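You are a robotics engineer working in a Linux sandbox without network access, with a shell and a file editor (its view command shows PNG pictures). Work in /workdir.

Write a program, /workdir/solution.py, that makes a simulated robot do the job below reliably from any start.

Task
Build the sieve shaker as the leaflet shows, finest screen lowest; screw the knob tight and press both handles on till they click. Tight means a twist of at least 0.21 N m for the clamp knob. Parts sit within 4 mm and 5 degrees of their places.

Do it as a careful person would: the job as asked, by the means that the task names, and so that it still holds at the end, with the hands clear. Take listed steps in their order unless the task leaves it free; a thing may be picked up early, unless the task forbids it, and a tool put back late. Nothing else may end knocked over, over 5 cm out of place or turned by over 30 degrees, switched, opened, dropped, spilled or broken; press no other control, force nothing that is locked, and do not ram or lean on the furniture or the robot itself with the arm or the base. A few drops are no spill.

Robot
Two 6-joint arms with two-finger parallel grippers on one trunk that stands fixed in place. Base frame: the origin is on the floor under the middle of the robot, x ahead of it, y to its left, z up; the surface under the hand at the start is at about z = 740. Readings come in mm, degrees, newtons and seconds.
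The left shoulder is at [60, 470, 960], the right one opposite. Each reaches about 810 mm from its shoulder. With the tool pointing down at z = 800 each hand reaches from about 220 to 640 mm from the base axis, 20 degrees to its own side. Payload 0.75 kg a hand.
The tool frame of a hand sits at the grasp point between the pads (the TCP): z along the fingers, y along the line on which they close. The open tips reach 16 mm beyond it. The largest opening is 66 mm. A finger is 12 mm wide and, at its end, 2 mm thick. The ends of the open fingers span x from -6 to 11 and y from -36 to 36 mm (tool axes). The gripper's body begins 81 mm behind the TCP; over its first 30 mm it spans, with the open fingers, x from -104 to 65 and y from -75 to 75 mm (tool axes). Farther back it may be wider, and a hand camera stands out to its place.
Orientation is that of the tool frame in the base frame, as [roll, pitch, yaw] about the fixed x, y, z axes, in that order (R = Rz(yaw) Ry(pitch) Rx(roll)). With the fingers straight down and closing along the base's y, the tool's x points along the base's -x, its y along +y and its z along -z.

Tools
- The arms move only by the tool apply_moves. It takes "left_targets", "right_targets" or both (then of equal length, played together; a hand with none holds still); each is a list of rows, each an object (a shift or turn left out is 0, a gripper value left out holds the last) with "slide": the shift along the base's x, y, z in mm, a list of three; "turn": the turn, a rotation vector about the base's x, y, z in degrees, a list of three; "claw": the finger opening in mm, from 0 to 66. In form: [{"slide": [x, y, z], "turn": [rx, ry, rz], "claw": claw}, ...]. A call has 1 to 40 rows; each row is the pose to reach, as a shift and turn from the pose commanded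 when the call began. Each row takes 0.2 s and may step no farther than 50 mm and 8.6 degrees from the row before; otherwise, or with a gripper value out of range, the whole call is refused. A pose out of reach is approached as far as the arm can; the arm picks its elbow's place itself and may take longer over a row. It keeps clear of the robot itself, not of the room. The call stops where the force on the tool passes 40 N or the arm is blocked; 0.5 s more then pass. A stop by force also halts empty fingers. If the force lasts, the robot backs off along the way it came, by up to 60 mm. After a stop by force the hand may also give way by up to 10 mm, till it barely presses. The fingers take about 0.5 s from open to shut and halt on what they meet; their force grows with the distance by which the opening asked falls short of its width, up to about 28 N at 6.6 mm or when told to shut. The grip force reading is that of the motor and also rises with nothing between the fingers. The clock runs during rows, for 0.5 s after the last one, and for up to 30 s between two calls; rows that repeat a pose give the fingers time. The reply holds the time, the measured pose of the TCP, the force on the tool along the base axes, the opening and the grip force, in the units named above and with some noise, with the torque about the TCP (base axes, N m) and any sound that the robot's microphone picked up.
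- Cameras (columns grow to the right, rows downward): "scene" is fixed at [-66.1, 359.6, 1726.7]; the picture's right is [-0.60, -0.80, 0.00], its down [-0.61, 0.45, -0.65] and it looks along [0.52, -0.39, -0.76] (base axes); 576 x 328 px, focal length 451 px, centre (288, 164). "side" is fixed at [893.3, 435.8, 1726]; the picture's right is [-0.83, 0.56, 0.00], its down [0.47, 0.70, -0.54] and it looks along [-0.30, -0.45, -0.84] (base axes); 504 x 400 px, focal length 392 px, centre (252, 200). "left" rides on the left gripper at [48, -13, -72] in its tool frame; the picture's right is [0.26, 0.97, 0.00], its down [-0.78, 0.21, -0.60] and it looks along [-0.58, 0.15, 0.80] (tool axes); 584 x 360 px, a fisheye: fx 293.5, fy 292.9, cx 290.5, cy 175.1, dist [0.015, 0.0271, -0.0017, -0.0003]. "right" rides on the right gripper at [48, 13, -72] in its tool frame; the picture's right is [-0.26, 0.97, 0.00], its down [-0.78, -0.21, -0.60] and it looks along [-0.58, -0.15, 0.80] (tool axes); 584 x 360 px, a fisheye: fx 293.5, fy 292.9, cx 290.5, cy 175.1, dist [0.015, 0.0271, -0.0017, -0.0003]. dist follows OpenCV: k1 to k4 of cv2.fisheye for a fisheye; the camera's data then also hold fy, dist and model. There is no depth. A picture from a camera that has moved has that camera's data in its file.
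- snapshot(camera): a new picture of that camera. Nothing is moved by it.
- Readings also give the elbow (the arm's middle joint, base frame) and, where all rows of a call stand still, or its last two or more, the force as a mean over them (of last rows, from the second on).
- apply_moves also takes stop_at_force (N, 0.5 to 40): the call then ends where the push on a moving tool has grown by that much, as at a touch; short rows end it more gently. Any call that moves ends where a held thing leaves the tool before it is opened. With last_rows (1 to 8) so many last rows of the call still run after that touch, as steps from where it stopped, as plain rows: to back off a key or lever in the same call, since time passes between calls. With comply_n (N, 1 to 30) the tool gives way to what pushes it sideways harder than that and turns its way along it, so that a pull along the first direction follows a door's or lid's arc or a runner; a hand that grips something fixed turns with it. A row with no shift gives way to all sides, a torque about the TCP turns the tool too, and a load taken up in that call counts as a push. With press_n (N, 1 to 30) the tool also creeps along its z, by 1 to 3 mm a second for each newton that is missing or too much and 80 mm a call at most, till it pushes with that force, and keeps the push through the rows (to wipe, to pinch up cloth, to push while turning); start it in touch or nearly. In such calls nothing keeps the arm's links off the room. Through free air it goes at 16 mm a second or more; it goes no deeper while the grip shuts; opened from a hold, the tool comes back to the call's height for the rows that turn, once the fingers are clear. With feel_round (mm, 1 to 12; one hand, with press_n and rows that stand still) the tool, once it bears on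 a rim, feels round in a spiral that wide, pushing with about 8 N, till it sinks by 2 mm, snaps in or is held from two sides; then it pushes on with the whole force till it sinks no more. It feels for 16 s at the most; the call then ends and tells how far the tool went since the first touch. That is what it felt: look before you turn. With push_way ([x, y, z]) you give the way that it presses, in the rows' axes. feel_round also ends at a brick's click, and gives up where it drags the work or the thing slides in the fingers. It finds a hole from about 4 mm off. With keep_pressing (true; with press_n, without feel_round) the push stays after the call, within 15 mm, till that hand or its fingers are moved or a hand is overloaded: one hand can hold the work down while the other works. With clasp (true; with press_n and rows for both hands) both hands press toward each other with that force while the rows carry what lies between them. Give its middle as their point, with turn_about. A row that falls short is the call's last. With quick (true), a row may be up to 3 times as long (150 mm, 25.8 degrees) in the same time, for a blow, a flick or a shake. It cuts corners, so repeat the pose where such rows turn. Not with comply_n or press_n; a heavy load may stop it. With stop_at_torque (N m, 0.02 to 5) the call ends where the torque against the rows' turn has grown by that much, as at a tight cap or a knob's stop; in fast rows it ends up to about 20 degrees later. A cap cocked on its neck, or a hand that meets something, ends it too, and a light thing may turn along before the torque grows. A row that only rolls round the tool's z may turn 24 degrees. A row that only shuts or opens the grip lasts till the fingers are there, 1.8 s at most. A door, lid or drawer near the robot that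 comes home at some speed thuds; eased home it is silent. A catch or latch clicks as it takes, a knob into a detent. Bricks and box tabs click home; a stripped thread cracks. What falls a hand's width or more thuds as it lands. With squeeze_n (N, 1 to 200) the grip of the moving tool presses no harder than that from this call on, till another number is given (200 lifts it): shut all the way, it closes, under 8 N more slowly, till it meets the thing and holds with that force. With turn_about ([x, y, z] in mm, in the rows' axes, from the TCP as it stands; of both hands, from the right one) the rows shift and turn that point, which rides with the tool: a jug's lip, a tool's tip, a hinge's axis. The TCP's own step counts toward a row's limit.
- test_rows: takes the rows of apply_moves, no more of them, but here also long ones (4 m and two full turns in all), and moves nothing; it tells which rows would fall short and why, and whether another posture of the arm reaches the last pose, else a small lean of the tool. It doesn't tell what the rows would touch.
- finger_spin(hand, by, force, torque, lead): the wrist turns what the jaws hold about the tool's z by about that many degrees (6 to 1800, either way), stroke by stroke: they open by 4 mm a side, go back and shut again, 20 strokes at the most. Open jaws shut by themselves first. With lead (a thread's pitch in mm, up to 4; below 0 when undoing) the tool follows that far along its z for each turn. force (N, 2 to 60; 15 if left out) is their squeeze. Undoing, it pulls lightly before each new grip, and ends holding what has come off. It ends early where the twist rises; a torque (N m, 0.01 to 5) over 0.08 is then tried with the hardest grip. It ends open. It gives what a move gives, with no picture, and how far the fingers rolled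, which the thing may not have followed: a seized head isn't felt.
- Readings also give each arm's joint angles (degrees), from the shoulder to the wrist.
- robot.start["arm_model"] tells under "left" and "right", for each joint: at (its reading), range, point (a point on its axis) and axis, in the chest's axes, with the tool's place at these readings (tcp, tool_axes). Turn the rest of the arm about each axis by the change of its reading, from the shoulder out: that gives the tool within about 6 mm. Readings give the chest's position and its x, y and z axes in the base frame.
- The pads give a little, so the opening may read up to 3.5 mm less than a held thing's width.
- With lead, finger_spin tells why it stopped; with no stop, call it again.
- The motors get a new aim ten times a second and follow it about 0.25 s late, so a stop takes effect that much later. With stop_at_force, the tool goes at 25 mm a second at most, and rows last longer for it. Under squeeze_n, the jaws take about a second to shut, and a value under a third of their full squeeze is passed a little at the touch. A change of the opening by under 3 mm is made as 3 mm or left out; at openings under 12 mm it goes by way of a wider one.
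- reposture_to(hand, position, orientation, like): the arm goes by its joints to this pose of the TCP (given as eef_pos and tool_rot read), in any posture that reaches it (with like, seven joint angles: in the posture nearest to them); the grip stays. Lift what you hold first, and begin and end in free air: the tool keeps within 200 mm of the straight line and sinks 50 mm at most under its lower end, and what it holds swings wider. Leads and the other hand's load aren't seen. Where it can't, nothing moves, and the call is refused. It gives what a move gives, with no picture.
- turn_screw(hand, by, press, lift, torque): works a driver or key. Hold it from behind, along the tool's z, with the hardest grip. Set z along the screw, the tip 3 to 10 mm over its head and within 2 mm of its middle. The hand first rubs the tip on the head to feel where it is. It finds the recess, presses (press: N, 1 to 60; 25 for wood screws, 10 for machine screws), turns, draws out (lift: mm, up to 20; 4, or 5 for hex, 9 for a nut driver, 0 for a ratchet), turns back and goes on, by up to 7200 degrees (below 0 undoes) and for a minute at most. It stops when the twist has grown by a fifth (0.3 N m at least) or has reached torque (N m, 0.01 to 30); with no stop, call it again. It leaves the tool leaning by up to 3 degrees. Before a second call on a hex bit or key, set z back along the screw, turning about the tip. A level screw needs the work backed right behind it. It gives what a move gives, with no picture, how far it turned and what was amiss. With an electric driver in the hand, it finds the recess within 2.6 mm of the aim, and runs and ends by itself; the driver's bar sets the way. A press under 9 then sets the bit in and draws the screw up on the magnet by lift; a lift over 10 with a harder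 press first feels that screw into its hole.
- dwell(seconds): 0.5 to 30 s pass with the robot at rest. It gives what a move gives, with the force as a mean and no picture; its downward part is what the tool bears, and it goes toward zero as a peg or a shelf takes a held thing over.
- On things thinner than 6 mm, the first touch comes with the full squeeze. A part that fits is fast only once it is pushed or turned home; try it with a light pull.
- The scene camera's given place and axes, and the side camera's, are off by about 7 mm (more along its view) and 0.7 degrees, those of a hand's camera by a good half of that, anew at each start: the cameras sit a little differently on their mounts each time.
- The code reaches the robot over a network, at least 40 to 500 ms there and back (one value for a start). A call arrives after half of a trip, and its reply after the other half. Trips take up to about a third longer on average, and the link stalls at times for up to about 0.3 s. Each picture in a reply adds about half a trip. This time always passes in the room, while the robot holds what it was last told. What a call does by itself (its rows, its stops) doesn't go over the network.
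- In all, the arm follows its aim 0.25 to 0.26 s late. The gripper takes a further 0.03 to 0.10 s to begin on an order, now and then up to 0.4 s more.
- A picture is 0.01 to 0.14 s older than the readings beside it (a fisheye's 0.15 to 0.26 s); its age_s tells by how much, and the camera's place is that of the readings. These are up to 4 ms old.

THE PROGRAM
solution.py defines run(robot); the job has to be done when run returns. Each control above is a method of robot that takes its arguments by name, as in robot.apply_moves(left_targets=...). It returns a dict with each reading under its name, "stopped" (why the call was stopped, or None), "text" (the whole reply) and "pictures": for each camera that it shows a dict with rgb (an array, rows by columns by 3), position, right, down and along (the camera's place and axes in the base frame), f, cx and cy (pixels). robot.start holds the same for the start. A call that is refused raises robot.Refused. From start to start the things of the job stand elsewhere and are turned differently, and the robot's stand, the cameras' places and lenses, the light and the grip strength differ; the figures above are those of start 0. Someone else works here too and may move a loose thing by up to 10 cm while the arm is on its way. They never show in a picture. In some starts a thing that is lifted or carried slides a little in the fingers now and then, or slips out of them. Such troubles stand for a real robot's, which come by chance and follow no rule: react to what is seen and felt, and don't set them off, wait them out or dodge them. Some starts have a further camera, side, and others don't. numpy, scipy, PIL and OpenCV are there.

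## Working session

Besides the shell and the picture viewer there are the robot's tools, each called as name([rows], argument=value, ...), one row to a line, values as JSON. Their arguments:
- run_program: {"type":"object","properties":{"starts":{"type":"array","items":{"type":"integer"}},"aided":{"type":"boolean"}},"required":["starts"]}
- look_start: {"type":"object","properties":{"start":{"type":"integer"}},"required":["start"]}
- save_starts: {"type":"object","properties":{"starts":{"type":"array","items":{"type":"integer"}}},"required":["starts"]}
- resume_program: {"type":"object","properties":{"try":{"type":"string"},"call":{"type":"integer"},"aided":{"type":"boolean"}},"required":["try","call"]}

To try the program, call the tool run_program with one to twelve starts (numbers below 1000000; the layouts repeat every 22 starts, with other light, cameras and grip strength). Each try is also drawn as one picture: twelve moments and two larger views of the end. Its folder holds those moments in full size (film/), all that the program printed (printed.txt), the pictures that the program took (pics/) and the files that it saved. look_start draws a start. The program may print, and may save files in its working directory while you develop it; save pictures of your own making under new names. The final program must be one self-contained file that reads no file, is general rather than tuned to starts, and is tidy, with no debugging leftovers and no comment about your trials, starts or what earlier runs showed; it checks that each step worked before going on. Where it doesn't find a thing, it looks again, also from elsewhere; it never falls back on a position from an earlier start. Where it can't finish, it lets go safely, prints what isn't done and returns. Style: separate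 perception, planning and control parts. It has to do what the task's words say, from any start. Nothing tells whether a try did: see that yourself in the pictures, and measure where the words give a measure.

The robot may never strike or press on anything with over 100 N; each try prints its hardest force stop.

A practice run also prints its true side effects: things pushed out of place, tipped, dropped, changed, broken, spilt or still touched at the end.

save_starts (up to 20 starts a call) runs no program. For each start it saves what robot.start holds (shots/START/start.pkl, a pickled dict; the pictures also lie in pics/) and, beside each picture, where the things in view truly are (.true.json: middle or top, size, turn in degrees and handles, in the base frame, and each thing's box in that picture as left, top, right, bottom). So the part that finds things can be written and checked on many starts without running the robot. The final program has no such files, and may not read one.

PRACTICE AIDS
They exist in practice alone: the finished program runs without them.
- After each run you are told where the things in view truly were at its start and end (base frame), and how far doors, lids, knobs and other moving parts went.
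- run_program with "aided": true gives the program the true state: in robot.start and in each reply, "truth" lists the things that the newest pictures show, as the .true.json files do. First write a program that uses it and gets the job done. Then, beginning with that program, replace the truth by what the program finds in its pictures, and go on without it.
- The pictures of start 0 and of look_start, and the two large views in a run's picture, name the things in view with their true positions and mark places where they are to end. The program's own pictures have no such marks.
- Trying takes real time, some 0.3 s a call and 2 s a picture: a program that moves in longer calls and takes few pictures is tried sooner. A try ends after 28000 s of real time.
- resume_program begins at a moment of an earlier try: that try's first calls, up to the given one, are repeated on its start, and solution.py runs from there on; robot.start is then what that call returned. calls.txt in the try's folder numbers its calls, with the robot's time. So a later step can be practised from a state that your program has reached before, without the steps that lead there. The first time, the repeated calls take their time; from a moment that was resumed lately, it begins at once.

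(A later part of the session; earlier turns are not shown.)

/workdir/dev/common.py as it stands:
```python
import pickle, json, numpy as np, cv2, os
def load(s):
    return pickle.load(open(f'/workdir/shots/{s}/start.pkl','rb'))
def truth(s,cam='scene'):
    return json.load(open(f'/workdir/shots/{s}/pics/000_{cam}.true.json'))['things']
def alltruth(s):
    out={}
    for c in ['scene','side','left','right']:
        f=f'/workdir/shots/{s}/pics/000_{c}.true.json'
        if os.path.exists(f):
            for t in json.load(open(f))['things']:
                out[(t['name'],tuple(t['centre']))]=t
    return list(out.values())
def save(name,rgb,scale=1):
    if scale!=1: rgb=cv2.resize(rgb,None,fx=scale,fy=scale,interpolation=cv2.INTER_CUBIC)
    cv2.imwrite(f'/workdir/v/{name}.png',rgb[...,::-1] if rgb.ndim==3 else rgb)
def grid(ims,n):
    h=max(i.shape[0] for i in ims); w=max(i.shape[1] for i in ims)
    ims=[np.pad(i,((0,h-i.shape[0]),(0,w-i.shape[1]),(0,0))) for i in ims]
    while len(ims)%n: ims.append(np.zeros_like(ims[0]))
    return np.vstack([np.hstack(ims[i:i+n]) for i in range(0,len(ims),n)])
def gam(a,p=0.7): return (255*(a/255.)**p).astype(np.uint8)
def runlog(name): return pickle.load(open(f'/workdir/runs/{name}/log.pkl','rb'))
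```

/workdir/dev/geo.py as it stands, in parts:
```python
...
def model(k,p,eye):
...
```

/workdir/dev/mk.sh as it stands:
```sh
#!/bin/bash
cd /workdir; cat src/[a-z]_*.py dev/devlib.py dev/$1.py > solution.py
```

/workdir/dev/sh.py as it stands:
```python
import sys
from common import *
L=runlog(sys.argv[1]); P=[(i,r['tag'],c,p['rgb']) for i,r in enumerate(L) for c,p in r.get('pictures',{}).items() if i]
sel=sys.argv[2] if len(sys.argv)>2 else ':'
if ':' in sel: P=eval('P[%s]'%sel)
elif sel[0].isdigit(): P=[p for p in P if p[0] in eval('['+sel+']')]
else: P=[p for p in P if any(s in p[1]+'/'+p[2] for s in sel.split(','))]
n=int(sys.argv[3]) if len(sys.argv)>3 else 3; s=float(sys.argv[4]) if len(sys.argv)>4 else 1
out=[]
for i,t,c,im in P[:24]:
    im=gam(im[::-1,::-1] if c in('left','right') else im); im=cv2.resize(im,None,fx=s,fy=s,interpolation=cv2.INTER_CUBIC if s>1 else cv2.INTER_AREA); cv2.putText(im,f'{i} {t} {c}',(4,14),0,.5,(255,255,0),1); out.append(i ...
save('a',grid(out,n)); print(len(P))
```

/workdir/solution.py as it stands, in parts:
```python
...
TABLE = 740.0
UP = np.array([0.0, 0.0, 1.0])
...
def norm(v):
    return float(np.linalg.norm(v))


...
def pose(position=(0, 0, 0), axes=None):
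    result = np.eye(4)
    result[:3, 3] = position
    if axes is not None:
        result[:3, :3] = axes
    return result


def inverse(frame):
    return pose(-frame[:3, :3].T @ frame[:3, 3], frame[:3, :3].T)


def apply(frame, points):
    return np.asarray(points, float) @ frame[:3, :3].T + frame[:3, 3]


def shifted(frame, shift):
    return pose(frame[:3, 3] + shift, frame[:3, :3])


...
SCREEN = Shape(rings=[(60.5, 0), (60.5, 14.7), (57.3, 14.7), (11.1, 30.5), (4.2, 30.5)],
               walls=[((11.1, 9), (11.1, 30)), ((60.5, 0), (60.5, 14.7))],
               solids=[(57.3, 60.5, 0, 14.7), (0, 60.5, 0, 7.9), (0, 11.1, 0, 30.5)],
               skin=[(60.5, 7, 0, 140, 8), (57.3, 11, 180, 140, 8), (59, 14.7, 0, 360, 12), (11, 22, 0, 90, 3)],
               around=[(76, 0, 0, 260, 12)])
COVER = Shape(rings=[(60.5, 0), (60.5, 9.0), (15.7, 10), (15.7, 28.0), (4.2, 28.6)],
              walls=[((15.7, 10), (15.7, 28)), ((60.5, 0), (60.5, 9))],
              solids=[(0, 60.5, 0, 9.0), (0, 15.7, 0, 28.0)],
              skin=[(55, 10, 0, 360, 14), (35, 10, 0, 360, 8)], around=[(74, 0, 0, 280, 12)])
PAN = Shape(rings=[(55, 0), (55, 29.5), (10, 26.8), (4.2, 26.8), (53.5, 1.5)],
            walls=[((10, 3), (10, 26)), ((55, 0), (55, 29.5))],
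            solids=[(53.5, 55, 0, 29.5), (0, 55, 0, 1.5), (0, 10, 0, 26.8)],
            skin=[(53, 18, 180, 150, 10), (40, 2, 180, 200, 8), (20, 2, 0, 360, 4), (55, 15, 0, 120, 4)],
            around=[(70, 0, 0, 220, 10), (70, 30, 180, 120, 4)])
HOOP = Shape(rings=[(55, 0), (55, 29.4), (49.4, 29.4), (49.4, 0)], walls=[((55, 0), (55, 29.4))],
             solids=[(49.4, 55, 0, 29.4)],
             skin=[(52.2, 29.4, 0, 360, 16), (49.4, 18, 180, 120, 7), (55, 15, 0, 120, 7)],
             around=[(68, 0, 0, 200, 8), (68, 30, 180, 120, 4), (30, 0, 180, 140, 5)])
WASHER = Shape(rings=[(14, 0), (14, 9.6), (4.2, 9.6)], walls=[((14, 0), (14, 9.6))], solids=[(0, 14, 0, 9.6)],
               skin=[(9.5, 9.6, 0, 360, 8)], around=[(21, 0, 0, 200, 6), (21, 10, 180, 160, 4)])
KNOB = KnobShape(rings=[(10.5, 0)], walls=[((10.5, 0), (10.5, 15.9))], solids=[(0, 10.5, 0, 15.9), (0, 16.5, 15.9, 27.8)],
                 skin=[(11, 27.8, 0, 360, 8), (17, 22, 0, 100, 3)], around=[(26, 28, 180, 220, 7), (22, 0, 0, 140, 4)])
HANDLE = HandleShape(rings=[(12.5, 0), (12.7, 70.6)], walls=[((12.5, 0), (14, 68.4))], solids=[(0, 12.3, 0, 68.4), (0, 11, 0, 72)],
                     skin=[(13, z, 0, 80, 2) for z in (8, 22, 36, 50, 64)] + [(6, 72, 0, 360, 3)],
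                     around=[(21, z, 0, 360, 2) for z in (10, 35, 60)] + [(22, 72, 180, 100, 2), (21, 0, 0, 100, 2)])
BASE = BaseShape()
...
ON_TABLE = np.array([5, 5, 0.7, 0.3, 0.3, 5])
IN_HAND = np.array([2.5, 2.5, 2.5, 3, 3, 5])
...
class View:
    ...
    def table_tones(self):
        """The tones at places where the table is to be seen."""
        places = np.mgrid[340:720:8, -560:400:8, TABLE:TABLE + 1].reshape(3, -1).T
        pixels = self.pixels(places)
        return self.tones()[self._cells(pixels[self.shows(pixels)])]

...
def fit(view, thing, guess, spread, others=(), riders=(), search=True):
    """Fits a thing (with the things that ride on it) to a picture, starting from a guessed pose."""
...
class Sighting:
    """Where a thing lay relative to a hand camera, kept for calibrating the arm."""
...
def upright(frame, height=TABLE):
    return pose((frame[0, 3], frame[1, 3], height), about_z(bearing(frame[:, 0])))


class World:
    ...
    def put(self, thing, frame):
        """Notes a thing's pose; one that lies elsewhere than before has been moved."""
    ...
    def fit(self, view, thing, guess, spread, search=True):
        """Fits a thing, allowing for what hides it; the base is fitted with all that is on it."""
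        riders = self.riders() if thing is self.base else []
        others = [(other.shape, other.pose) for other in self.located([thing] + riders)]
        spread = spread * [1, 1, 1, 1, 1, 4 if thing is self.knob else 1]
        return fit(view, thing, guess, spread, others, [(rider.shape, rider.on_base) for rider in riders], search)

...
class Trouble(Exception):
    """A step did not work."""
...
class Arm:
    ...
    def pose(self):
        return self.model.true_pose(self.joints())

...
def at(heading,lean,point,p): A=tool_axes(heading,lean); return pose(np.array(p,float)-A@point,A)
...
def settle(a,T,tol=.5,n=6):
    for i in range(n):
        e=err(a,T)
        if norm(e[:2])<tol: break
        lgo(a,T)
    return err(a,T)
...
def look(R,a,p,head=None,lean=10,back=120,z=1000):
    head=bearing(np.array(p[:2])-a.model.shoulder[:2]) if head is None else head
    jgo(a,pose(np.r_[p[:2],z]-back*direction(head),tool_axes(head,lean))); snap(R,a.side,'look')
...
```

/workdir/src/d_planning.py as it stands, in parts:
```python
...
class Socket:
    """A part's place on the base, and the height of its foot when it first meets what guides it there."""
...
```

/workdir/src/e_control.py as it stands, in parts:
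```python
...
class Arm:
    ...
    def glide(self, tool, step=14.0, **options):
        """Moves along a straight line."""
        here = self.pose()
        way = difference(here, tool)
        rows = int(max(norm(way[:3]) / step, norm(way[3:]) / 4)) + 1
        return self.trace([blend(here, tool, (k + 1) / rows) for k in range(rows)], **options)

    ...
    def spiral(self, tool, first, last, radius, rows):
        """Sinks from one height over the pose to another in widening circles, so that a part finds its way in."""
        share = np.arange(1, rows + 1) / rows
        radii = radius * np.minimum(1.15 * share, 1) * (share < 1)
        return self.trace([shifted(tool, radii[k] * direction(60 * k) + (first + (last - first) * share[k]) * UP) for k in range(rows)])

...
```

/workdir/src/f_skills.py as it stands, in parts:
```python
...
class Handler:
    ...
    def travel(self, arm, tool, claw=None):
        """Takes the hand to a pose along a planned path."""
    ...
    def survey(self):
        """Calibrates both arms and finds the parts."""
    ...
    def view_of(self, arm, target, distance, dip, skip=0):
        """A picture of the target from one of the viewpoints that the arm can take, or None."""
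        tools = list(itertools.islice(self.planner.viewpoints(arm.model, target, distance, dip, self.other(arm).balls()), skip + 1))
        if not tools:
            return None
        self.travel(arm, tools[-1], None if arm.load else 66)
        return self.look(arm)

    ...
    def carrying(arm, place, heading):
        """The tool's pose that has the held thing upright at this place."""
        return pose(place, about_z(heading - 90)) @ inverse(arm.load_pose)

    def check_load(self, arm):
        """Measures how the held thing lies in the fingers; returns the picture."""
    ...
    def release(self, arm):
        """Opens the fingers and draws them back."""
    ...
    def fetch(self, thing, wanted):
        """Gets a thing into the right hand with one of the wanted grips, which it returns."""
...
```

```bash
cd /workdir; df -h /workdir | tail -1; cat > src/g_task.py <<'EOF'
# ======================================================================================
# Control: building the shaker
# ======================================================================================

class Builder(Handler):
    """Puts the parts on the base with the right hand, while the left hand's camera watches."""

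    def watch(self):
        return self.view_of(self.left, apply(self.world.base.pose, (0, 0, 130)), 310, 31)

    def socket_place(self, socket, height):
        return apply(self.world.base.pose, socket.at(height))

    def hover(self, socket, heading, top):
        """Carries the held part over its socket and measures it there; returns where the socket is to be aimed at."""
        arm, world = self.right, self.world
        thing = arm.load
        self.travel(arm, self.carrying(arm, self.socket_place(socket, top + LIFT), heading))
        self.check_load(arm)
        arm.settle(self.carrying(arm, self.socket_place(socket, top + 8), heading), 1.0)
        aimed = self.socket_place(socket, top)
        view = self.watch()
        held = arm.pose() @ arm.load_pose
        base = world.fit(view, world.base, world.base.pose, ON_TABLE)
        part = fit(view, thing, held, IN_HAND, [(BASE, base.pose)])
        seen = apply(base.pose, socket.at(top)) - part.pose[:3, 3]
        self.note("hover", held=held[:3, 3], kin=(aimed - held[:3, 3]), obs=seen, base=(base.edges, base.seen), part=(part.edges, part.seen),
                  tilt=(tilt(held), tilt(part.pose)), dz=part.pose[2, 3] - held[2, 3])
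        if part.edges > 0.35 and base.edges > 0.3:
            aimed[:2] = (aimed[:2] + held[:2, 3] + seen[:2]) / 2
        return aimed

    def thread(self, aimed, socket, heading, top):
        """Feels the held part onto the rod or peg; returns where it went on, or None."""
        arm = self.right
        entry = self.carrying(arm, aimed + (socket.entry - top) * UP, heading)
        arm.settle(shifted(entry, 4 * UP), 0.5)
        for radius in (1.8, 3.2):
            miss = arm.spiral(entry, 2, -7, radius, 24)
            miss2 = arm.glide(shifted(entry, -15 * UP), step=4)
            self.note("thread", miss=miss, miss2=miss2)
            if miss2[2] < 5:
                return aimed + 0.7 * miss2 * (1, 1, 0)
            arm.glide(shifted(entry, 5 * UP), step=5)
        return None

    def lower(self, aimed, socket, heading):
        arm = self.right
        seat = self.carrying(arm, np.r_[aimed[:2], TABLE + socket.seat], heading)
        while arm.pose()[2, 3] - seat[2, 3] > 12:
            height = max(arm.pose()[2, 3] - seat[2, 3] - 50, 9)
            miss = arm.glide(shifted(seat, height * UP), step=10)
            self.note("lower", h=height, miss=miss)
            if miss[2] > 2.9:
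                break
        miss = arm.spiral(seat, 7, -4, 2.0, 14)
        self.note("seat", miss=miss, tilt=tilt(arm.pose() @ arm.load_pose), z=(arm.pose() @ arm.load_pose)[2, 3] - TABLE)

    def mount(self, thing, socket):
        arm, world = self.right, self.world
        mounts = self.planner.mounts(arm.model, thing, socket)
        grip = self.fetch(thing, mounts)
        heading, top = mounts[grip].heading, BASE.ROD_TOP
        for _ in range(3):
            aimed = self.hover(socket, heading, top)
            if thing.shape is not HOOP:
                aimed = self.thread(aimed, socket, heading, top)
            if aimed is not None:
                break
        else:
            raise Trouble(f"the {thing.name} does not go onto the rod")
        self.lower(aimed, socket, heading)
        self.release(arm)
        world.base.moves += 1
        for view in (self.look(self.left), self.look(arm)):
            base = world.fit(view, world.base, world.base.pose, ON_TABLE)
            part = world.fit(view, thing, base.pose @ pose(socket.at(socket.seat)), np.array([2, 2, 4, 2, 2, 5]))
            self.note("check", base=base.pose[:3, 3] - world.base.place, b=(base.edges, base.seen), on=(inverse(base.pose) @ part.pose)[:3, 3],
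                      tilt=tilt(part.pose), p=(part.edges, part.seen))
        thing.on_base = pose(socket.at(socket.seat))
        world.put(world.base, upright(base.pose) if base.edges > 0.35 else world.base.pose)

    def note(self, *a, **k):
        pass

    def stack(self):
        world = self.world
        hoops = sorted(world.hoops, key=lambda hoop: norm(hoop.place - self.right.model.shoulder))
        top = BASE.ROD_TOP
        steps = [(world.pan, Socket(20, top))]
        for level, (screen, hoop) in enumerate(zip(world.screens, hoops)):
            steps += [(screen, Socket(44 + 32 * level, top - 5.5)), (hoop, Socket(52 + 32 * level, top))]
        return steps + [(world.cover, Socket(139, top - 7.5)), (world.washer, Socket(168, top))]


EOF
cat > dev/devlib.py <<'EOF'
import pickle, time, os, traceback
np.set_printoptions(precision=2,suppress=True,linewidth=200)
LOGF=open('notes.txt','w')
def fmt(v):
    if isinstance(v,(str,bool,int)) or v is None: return str(v)
    try: return '('+' '.join('%.2f'%x if abs(x)<3 else '%.1f'%x for x in np.ravel(v))+')' if np.ndim(v) else '%.2f'%v
    except Exception: return str(v)
class Rec:
    def __init__(s,robot,first=0): s.r=robot; s.first=first; s.start=robot.start; s.Refused=robot.Refused; s.log=[dict(robot.start,call='start',args={},tag='')]; s.tag=''; s.truth={}; s._t(robot.start)
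    def _t(s,r):
        for t in r.get('truth',[]):
            L=s.truth.setdefault(t['name'],[]); L[:]=[o for o in L if np.hypot(*(np.array(o['centre'])-t['centre'])[:2])>20 and t['name'].startswith('wooden')]+[t]
    def n(s): return s.first+len(s.log)-1
    def note(s,*a,**k): print(s.n(),*a,*[f'{n}={fmt(v)}' for n,v in k.items()],file=LOGF,flush=True)
    def __getattr__(s,n):
        def f(**k):
            r=getattr(s.r,n)(**k); e=dict(r,call=n,args=k,tag=s.tag)
            if 'pictures' in r: e['pictures']={c:dict(p,rgb=cv2.imencode('.png',p['rgb'])[1]) for c,p in r['pictures'].items()}
            s.log.append(e); s._t(r)
            odd=[l for l in r['text'].split('\n') if not l.startswith(('t:','left_','right_','chest','left joints','right joints')) and n!='snapshot']
            if odd: s.note('#',' | '.join(odd)[:300])
            return r
        return f
    def dump(s): pickle.dump((s.first,s.log),open('log.pkl','wb'))
SHAPES=dict(BASE=BASE,PAN=PAN,SCREEN=SCREEN,COVER=COVER,HOOP=HOOP,WASHER=WASHER,KNOB=KNOB,HANDLE=HANDLE)
def state_of(B):
    W=B.world
    return dict(arms=[dict(error=a.model.error.copy(),aim=a.aim,aim_known=a.aim_known,trim=a.trim.copy(),load=None if a.load is None else W.things.index(a.load),load_pose=a.load_pose,tone=W.table_tones.get(a.model)) for a in B.arms],
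      things=[{k:v for k,v in vars(t).items() if k!='shape'} for t in W.things],leaf=W.leaflet_distance,
      sight=[dict(vars(s),model=W.models.index(s.model),stay=(W.things.index(s.stay[0]),s.stay[1])) for s in W.sightings])
def restore(B,S):
    W=B.world
    for a,d in zip(B.arms,S['arms']):
        a.model.error=d['error']; a.aim=d['aim']; a.aim_known=d['aim_known']; a.trim=d['trim']; a.load=None if d['load'] is None else W.things[d['load']]; a.load_pose=d['load_pose']; W.table_tones[a.model]=d['tone']
    for t,d in zip(W.things,S['things']): vars(t).update(d)
    W.leaflet_distance=S['leaf']; W.sightings=[]
    for d in S['sight']:
        s=Sighting.__new__(Sighting); vars(s).update(d,model=W.models[d['model']],stay=(W.things[d['stay'][0]],d['stay'][1])); W.sightings.append(s)
def mark(R,B,name):
    import copy
    pickle.dump(state_of(B),open(f'state_{R.n()}.pkl','wb')); R.note('== state',name,'t=%.0f'%B.link.readings['t'])
def begin(robot,run=None,call=0):
    R=Rec(robot,call); B=Builder(R); B.note=R.note
    if run: restore(B,pickle.load(open(f'/workdir/runs/{run}/state_{call}.pkl','rb')))
    return R,B
def tr(R,n):
    return ' ; '.join(f"{t['centre']} z{t['foot_top_z']} tilt{t['tilt']} yaw{t['yaw']}" for t in R.truth.get(n,[])[-1:])
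TN={'pan':'catch pan','hoop':'wooden hoop','cover':'shaker cover','washer':'thick washer','knob':'clamp knob','handle':'wooden handle','base':'shaker base'}
EOF
cat > dev/y1.py <<'EOF'
def run(robot):
    R,B=begin(robot)
    try:
        B.survey(); mark(R,B,'survey')
        for th,so in B.stack():
            R.tag=th.name; B.mount(th,so); R.note('truth',tr(R,TN.get(th.name,th.name)),'|',tr(R,'shaker base')); mark(R,B,th.name)
    except Exception: R.note(traceback.format_exc()[-900:])
    finally: R.dump()
EOF
cat >> dev/common.py <<'EOF'
def runlog(name):
    L=pickle.load(open(f'/workdir/runs/{name}/log.pkl','rb'))
    if isinstance(L,tuple):
        first,L=L
        for r in L[1:]:
            for p in r.get('pictures',{}).values(): p['rgb']=cv2.imdecode(p['rgb'],1)
        L=[dict(L[0],pictures={},call='start')]*first+L
    return L
EOF
dev/mk.sh y1; python -c "import ast;ast.parse(open('solution.py').read())"
```

```text
/dev/vda        252G  2.8G   79G   4% /
```

run_program(starts=[1], aided=true)

```text
start 1: the program ran to its end; ended at 806 s after 361 calls; force stops 0; side effects: sv washer is still touched; picture: runs/015_start1/film.png
truly, at the start (base frame, mm): shaker base middle [594.0, -84.0, 837.0], turned -76.0 degrees; catch pan middle [408.0, 140.0, 755.0], turned -107.0 degrees; fine screen middle [600.0, -494.0, 755.0], turned -83.0 degrees; wooden hoop middle [727.0, 319.0, 755.0], turned -99.0 degrees; medium screen middle [539.0, 329.0, 755.0], turned -92.0 degrees; wooden hoop middle [400.0, -503.0, 755.0], turned -108.0 degrees; coarse screen middle [414.0, -326.0, 755.0], turned -86.0 degrees; wooden hoop middle [602.0, 137.0, 755.0], turned -105.0 degrees; shaker cover middle [643.0, -345.0, 754.0], turned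 -91.0 degrees; thick washer middle [415.0, -71.0, 745.0], turned -119.0 degrees; clamp knob middle [415.0, -138.0, 754.0], turned -91.0 degrees; wooden handle middle [418.0, -11.0, 776.0], turned -126.0 degrees; wooden handle middle [460.0, -222.0, 776.0], turned -99.0 degrees
truly, at the end (base frame, mm): shaker base middle [596.0, -83.0, 837.0], turned -76.0 degrees; catch pan middle [595.0, -83.0, 775.0], turned -88.0 degrees; fine screen middle [596.0, -82.0, 800.0], turned -45.0 degrees; wooden hoop middle [595.0, -83.0, 877.0], turned -165.0 degrees; medium screen middle [596.0, -82.0, 834.0], turned -139.0 degrees; wooden hoop middle [595.0, -82.0, 809.0], turned -83.0 degrees; coarse screen middle [596.0, -83.0, 868.0], turned -133.0 degrees; wooden hoop middle [595.0, -82.0, 843.0], turned -93.0 degrees; shaker cover middle [596.0, -82.0, 900.0], turned -44.0 degrees; thick washer middle [598.0, -77.0, 946.0], turned -162.0 degrees; clamp knob middle [415.0, -138.0, 754.0], turned -91.0 degrees; wooden handle middle [418.0, -11.0, 776.0], turned -126.0 degrees; wooden handle middle [460.0, -222.0, 776.0], turned -99.0 degrees; shaker leaflet middle [821.0, -77.0, 873.0], turned -88.0 degrees
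```

```bash
cd /workdir; cat runs/015_start1/notes.txt
```

```text
28 == state survey t=50
41 hover held=(591.9 -82.2 940.6) kin=(0.03 0.20 -5.6) obs=(0.13 0.56 -5.8) base=(0.62 0.88) part=(0.59 0.45) tilt=(0.23 1.07) dz=-0.05
47 thread miss=(-0.31 -0.60 -1.89) miss2=(0.33 -0.79 0.42)
48 lower h=110.42 miss=(-0.66 0.29 -0.56)
49 lower h=59.87 miss=(-0.32 0.70 0.24)
50 lower h=10.10 miss=(-0.91 0.11 0.22)
51 seat miss=(0.62 0.72 3.7) tilt=0.36 z=19.75
56 check base=(1.19 0.49 -0.14) b=(0.64 0.64) on=(0.44 -0.07 18.7) tilt=0.75 p=(0.58 0.85)
56 check base=(0.26 0.68 0.05) b=(0.69 0.54) on=(-0.08 -0.60 19.7) tilt=1.03 p=(0.61 0.74)
56 truth [594.0, -84.0, 775.0] z[760.0, 790.0] tilt0 yaw-88.0 | [595.0, -83.0, 837.0] z[740.0, 935.0] tilt0 yaw-76.0
56 == state pan t=140
68 hover held=(591.9 -81.2 941.6) kin=(0.21 -0.12 -6.6) obs=(-0.61 0.68 -6.3) base=(0.58 0.93) part=(0.81 0.63) tilt=(0.07 0.42) dz=-0.69
74 thread miss=(-0.11 -1.10 -0.05) miss2=(-0.29 -0.45 -0.82)
75 lower h=79.68 miss=(0.22 -0.69 2.14)
76 lower h=31.83 miss=(0.41 -0.35 1.27)
77 lower h=9 miss=(0.22 0.46 1.53)
78 seat miss=(0.77 -0.30 5.3) tilt=0.48 z=45.32
83 check base=(7.0 -6.1 0.06) b=(0.52 0.35) on=(-1.21 0.06 40.3) tilt=0.09 p=(0.77 0.66)
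83 check base=(0.85 -0.07 -0.26) b=(0.66 0.24) on=(-0.68 -0.47 45.4) tilt=0.28 p=(0.76 0.65)
83 truth [595.0, -83.0, 800.0] z[785.0, 816.0] tilt0 yaw-45.0 | [595.0, -83.0, 837.0] z[740.0, 935.0] tilt0 yaw-76.0
83 == state fine screen t=205
98 hover held=(593.5 -81.3 943.7) kin=(-0.50 -0.09 -8.7) obs=(-2.22 -0.47 -8.2) base=(0.66 0.94) part=(0.74 0.86) tilt=(0.10 0.42) dz=0.20
99 lower h=101.67 miss=(0.14 0.23 2.66)
100 lower h=54.33 miss=(-1.02 0.10 -0.67)
101 lower h=9 miss=(-0.93 0.66 2.29)
102 seat miss=(1.31 0.55 6.4) tilt=0.58 z=54.39
107 check base=(1.29 0.19 0.25) b=(0.67 0.74) on=(-1.04 1.21 54.2) tilt=0.22 p=(0.76 0.84)
107 check base=(0.12 0.22 0.88) b=(0.63 0.25) on=(0.09 0.54 53.7) tilt=0.18 p=(0.76 0.62)
107 truth [602.0, 137.0, 755.0] z[740.0, 770.0] tilt0 yaw-105.0 | [595.0, -83.0, 837.0] z[740.0, 935.0] tilt0 yaw-76.0
107 == state hoop t=263
140 hover held=(592.8 -81.1 943.6) kin=(0.31 -0.10 -8.6) obs=(-0.46 -0.46 -7.6) base=(0.69 0.95) part=(0.78 0.68) tilt=(0.07 0.40) dz=-0.42
148 thread miss=(-0.49 0.65 1.37) miss2=(0.14 0.39 3.1)
149 lower h=51.58 miss=(-0.13 -0.12 2.41)
150 lower h=9 miss=(-0.02 -0.04 2.31)
151 seat miss=(0.76 0.57 7.1) tilt=0.51 z=79.17
156 check base=(1.67 0.92 0.09) b=(0.70 0.46) on=(-0.25 -0.45 77.2) tilt=1.92 p=(0.76 0.83)
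156 check base=(-0.20 0.24 -0.25) b=(0.58 0.13) on=(-0.26 0.21 79.3) tilt=0.17 p=(0.74 0.62)
156 truth [596.0, -83.0, 834.0] z[819.0, 850.0] tilt0 yaw-139.0 | [595.0, -83.0, 837.0] z[740.0, 935.0] tilt0 yaw-76.0
156 == state medium screen t=364
188 hover held=(592.8 -81.8 941.5) kin=(0.10 0.87 -6.5) obs=(0.42 -0.22 -5.4) base=(0.72 0.95) part=(0.74 0.86) tilt=(0.40 0.96) dz=0.41
189 lower h=67.80 miss=(-0.15 -0.09 1.41)
190 lower h=19.21 miss=(0.18 -0.36 1.89)
191 lower h=9 miss=(-0.59 -0.14 0.63)
192 seat miss=(1.15 0.56 8.0) tilt=0.81 z=87.68
197 check base=(1.85 0.38 0.77) b=(0.71 0.82) on=(-0.52 0.67 86.9) tilt=0.47 p=(0.73 0.86)
197 check base=(2.20 5.1 -0.16) b=(0.61 0.17) on=(4.4 -1.61 87.9) tilt=0.31 p=(0.75 0.66)
197 truth [597.0, -82.0, 843.0] z[828.0, 858.0] tilt0 yaw-92.0 | [595.0, -83.0, 837.0] z[740.0, 935.0] tilt0 yaw-76.0
197 == state hoop t=452
214 hover held=(595.5 -76.0 945.1) kin=(-0.40 0.14 -10.1) obs=(-1.83 -6.1 -8.5) base=(0.69 0.96) part=(0.78 0.68) tilt=(0.25 0.32) dz=-0.69
222 thread miss=(0.91 -0.58 6.3) miss2=(3.0 -0.37 14.7)
225 thread miss=(-0.22 -1.37 1.88) miss2=(0.62 -1.05 2.88)
226 lower h=19.38 miss=(-0.21 -0.64 1.41)
227 lower h=9 miss=(-0.16 -0.51 2.12)
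228 seat miss=(2.26 -0.04 10.4) tilt=0.96 z=114.48
233 check base=(-1.18 -4.9 0.38) b=(0.71 0.58) on=(-0.14 -0.75 112.6) tilt=0.46 p=(0.71 0.85)
233 check base=(-1.99 -4.8 -0.19) b=(0.54 0.05) on=(0.00 -1.01 112.8) tilt=0.24 p=(0.68 0.65)
233 truth [595.0, -83.0, 868.0] z[853.0, 884.0] tilt0 yaw-134.0 | [595.0, -83.0, 837.0] z[740.0, 935.0] tilt0 yaw-76.0
233 == state coarse screen t=527
262 hover held=(593.6 -80.3 943.1) kin=(-0.44 -0.34 -8.1) obs=(-1.13 -1.79 -8.2) base=(0.70 0.96) part=(0.74 0.87) tilt=(0.22 0.52) dz=0.40
263 lower h=36.95 miss=(-0.14 0.57 2.08)
264 lower h=9 miss=(-0.28 0.57 0.92)
265 seat miss=(1.77 1.17 9.6) tilt=1.07 z=121.52
270 check base=(1.89 -0.53 0.58) b=(0.70 0.82) on=(-1.11 1.09 120.9) tilt=0.48 p=(0.77 0.88)
270 check base=(3.4 5.2 1.11) b=(0.61 0.15) on=(3.9 -2.85 120.2) tilt=0.52 p=(0.81 0.66)
270 truth [595.0, -82.0, 843.0] z[828.0, 858.0] tilt0 yaw-93.0 | [595.0, -83.0, 837.0] z[740.0, 935.0] tilt0 yaw-76.0
270 == state hoop t=615
282 hover held=(596.0 -75.8 941.5) kin=(0.55 0.29 -6.5) obs=(-0.53 -7.4 -5.2) base=(0.69 0.97) part=(0.75 0.59) tilt=(0.02 1.17) dz=-0.04
290 thread miss=(-0.20 -0.04 7.5) miss2=(2.91 0.75 16.2)
293 thread miss=(-1.33 -0.75 1.60) miss2=(-0.60 -0.69 3.6)
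294 lower h=9 miss=(-0.17 -0.27 3.6)
295 seat miss=(1.63 0.12 12.3) tilt=1.06 z=147.31
300 check base=(-1.52 -5.4 0.57) b=(0.73 0.65) on=(-0.94 -0.03 145.3) tilt=0.50 p=(0.71 0.85)
300 check base=(0.00 0.00 0.00) b=(0.00 0.00) on=(4.6 -3.9 145.8) tilt=0.16 p=(0.61 0.66)
300 truth [596.0, -83.0, 900.0] z[886.0, 915.0] tilt0 yaw-44.0 | [596.0, -83.0, 837.0] z[740.0, 935.0] tilt0 yaw-76.0
300 == state cover t=682
312 hover held=(596.8 -76.1 941.6) kin=(-0.24 0.63 -6.6) obs=(-0.59 -6.7 -5.3) base=(0.68 0.96) part=(0.00 0.00) tilt=(0.40 0.40) dz=0.00
319 thread miss=(0.22 0.62 6.7) miss2=(2.49 2.37 14.2)
322 thread miss=(0.32 0.63 6.5) miss2=(2.39 1.87 14.5)
330 hover held=(596.4 -75.8 942.1) kin=(0.15 0.32 -7.1) obs=(-0.34 -7.2 -5.7) base=(0.70 0.96) part=(0.00 0.00) tilt=(0.08 0.08) dz=0.00
338 thread miss=(-0.47 0.56 6.2) miss2=(1.60 2.51 14.2)
341 thread miss=(0.03 1.06 6.3) miss2=(2.72 3.1 13.8)
349 hover held=(596.4 -75.2 943.3) kin=(0.13 -0.30 -8.3) obs=(0.18 -7.5 -7.1) base=(0.67 0.96) part=(0.00 0.00) tilt=(0.16 0.16) dz=0.00
357 thread miss=(0.48 0.01 6.1) miss2=(2.90 2.02 13.6)
360 thread miss=(0.80 0.29 5.9) miss2=(2.99 2.12 13.6)
361 Traceback (most recent call last):
  File "solution.py", line 1653, in run
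    R.tag=th.name; B.mount(th,so); R.note('truth',tr(R,TN.get(th.name,th.name)),'|',tr(R,'shaker base')); mark(R,B,th.name)
                   ~~~~~~~^^^^^^^
  File "solution.py", line 1575, in mount
    raise Trouble(f"the {thing.name} does not go onto the rod")
<run_path>.Trouble: the washer does not go onto the rod
```

```bash
cd /workdir; for d in runs/014_start*; do stat -c '%y %n' $d/log.pkl $d/film.png | cut -c12-19,36-; done | sort | head -30 | tr '\n' ' '; echo; stat -c '%y %n' runs/015_start1/state* | sort| cut -c12-19,50- | tr '\n' ' '; cd dev; python sh.py 015_start1 '12:36' 4 0.6
```

```text
00:00:00 runs/014_start0/film.png 00:00:00 runs/014_start1/film.png 00:00:00 runs/014_start10/film.png 00:00:00 runs/014_start2/film.png 00:00:00 runs/014_start3/film.png 00:00:00 runs/014_start4/film.png 00:00:00 runs/014_start5/film.png 00:00:00 runs/014_start6/film.png 00:00:00 runs/014_start7/film.png 00:00:00 runs/014_start8/film.png 00:00:00 runs/014_start9/film.png 03:59:30 runs/014_start0/log.pkl 03:59:40 runs/014_start10/log.pkl 03:59:42 runs/014_start2/log.pkl 03:59:43 runs/014_start1/log.pkl 04:00:08 runs/014_start8/log.pkl 04:00:10 runs/014_start5/log.pkl 04:00:15 runs/014_start4/log.pkl 04:00:16 runs/014_start6/log.pkl 04:00:34 runs/014_start7/log.pkl 04:00:36 runs/014_start3/log.pkl 04:00:39 runs/014_start9/log.pkl 
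04:17:38t1/state_28.pkl 04:18:59t1/state_56.pkl 04:19:56t1/state_83.pkl 04:20:50t1/state_107.pkl 04:22:25t1/state_156.pkl 04:23:48t1/state_197.pkl 04:25:22t1/state_233.pkl 04:27:06t1/state_270.pkl 04:29:00t1/state_300.pkl 24
```

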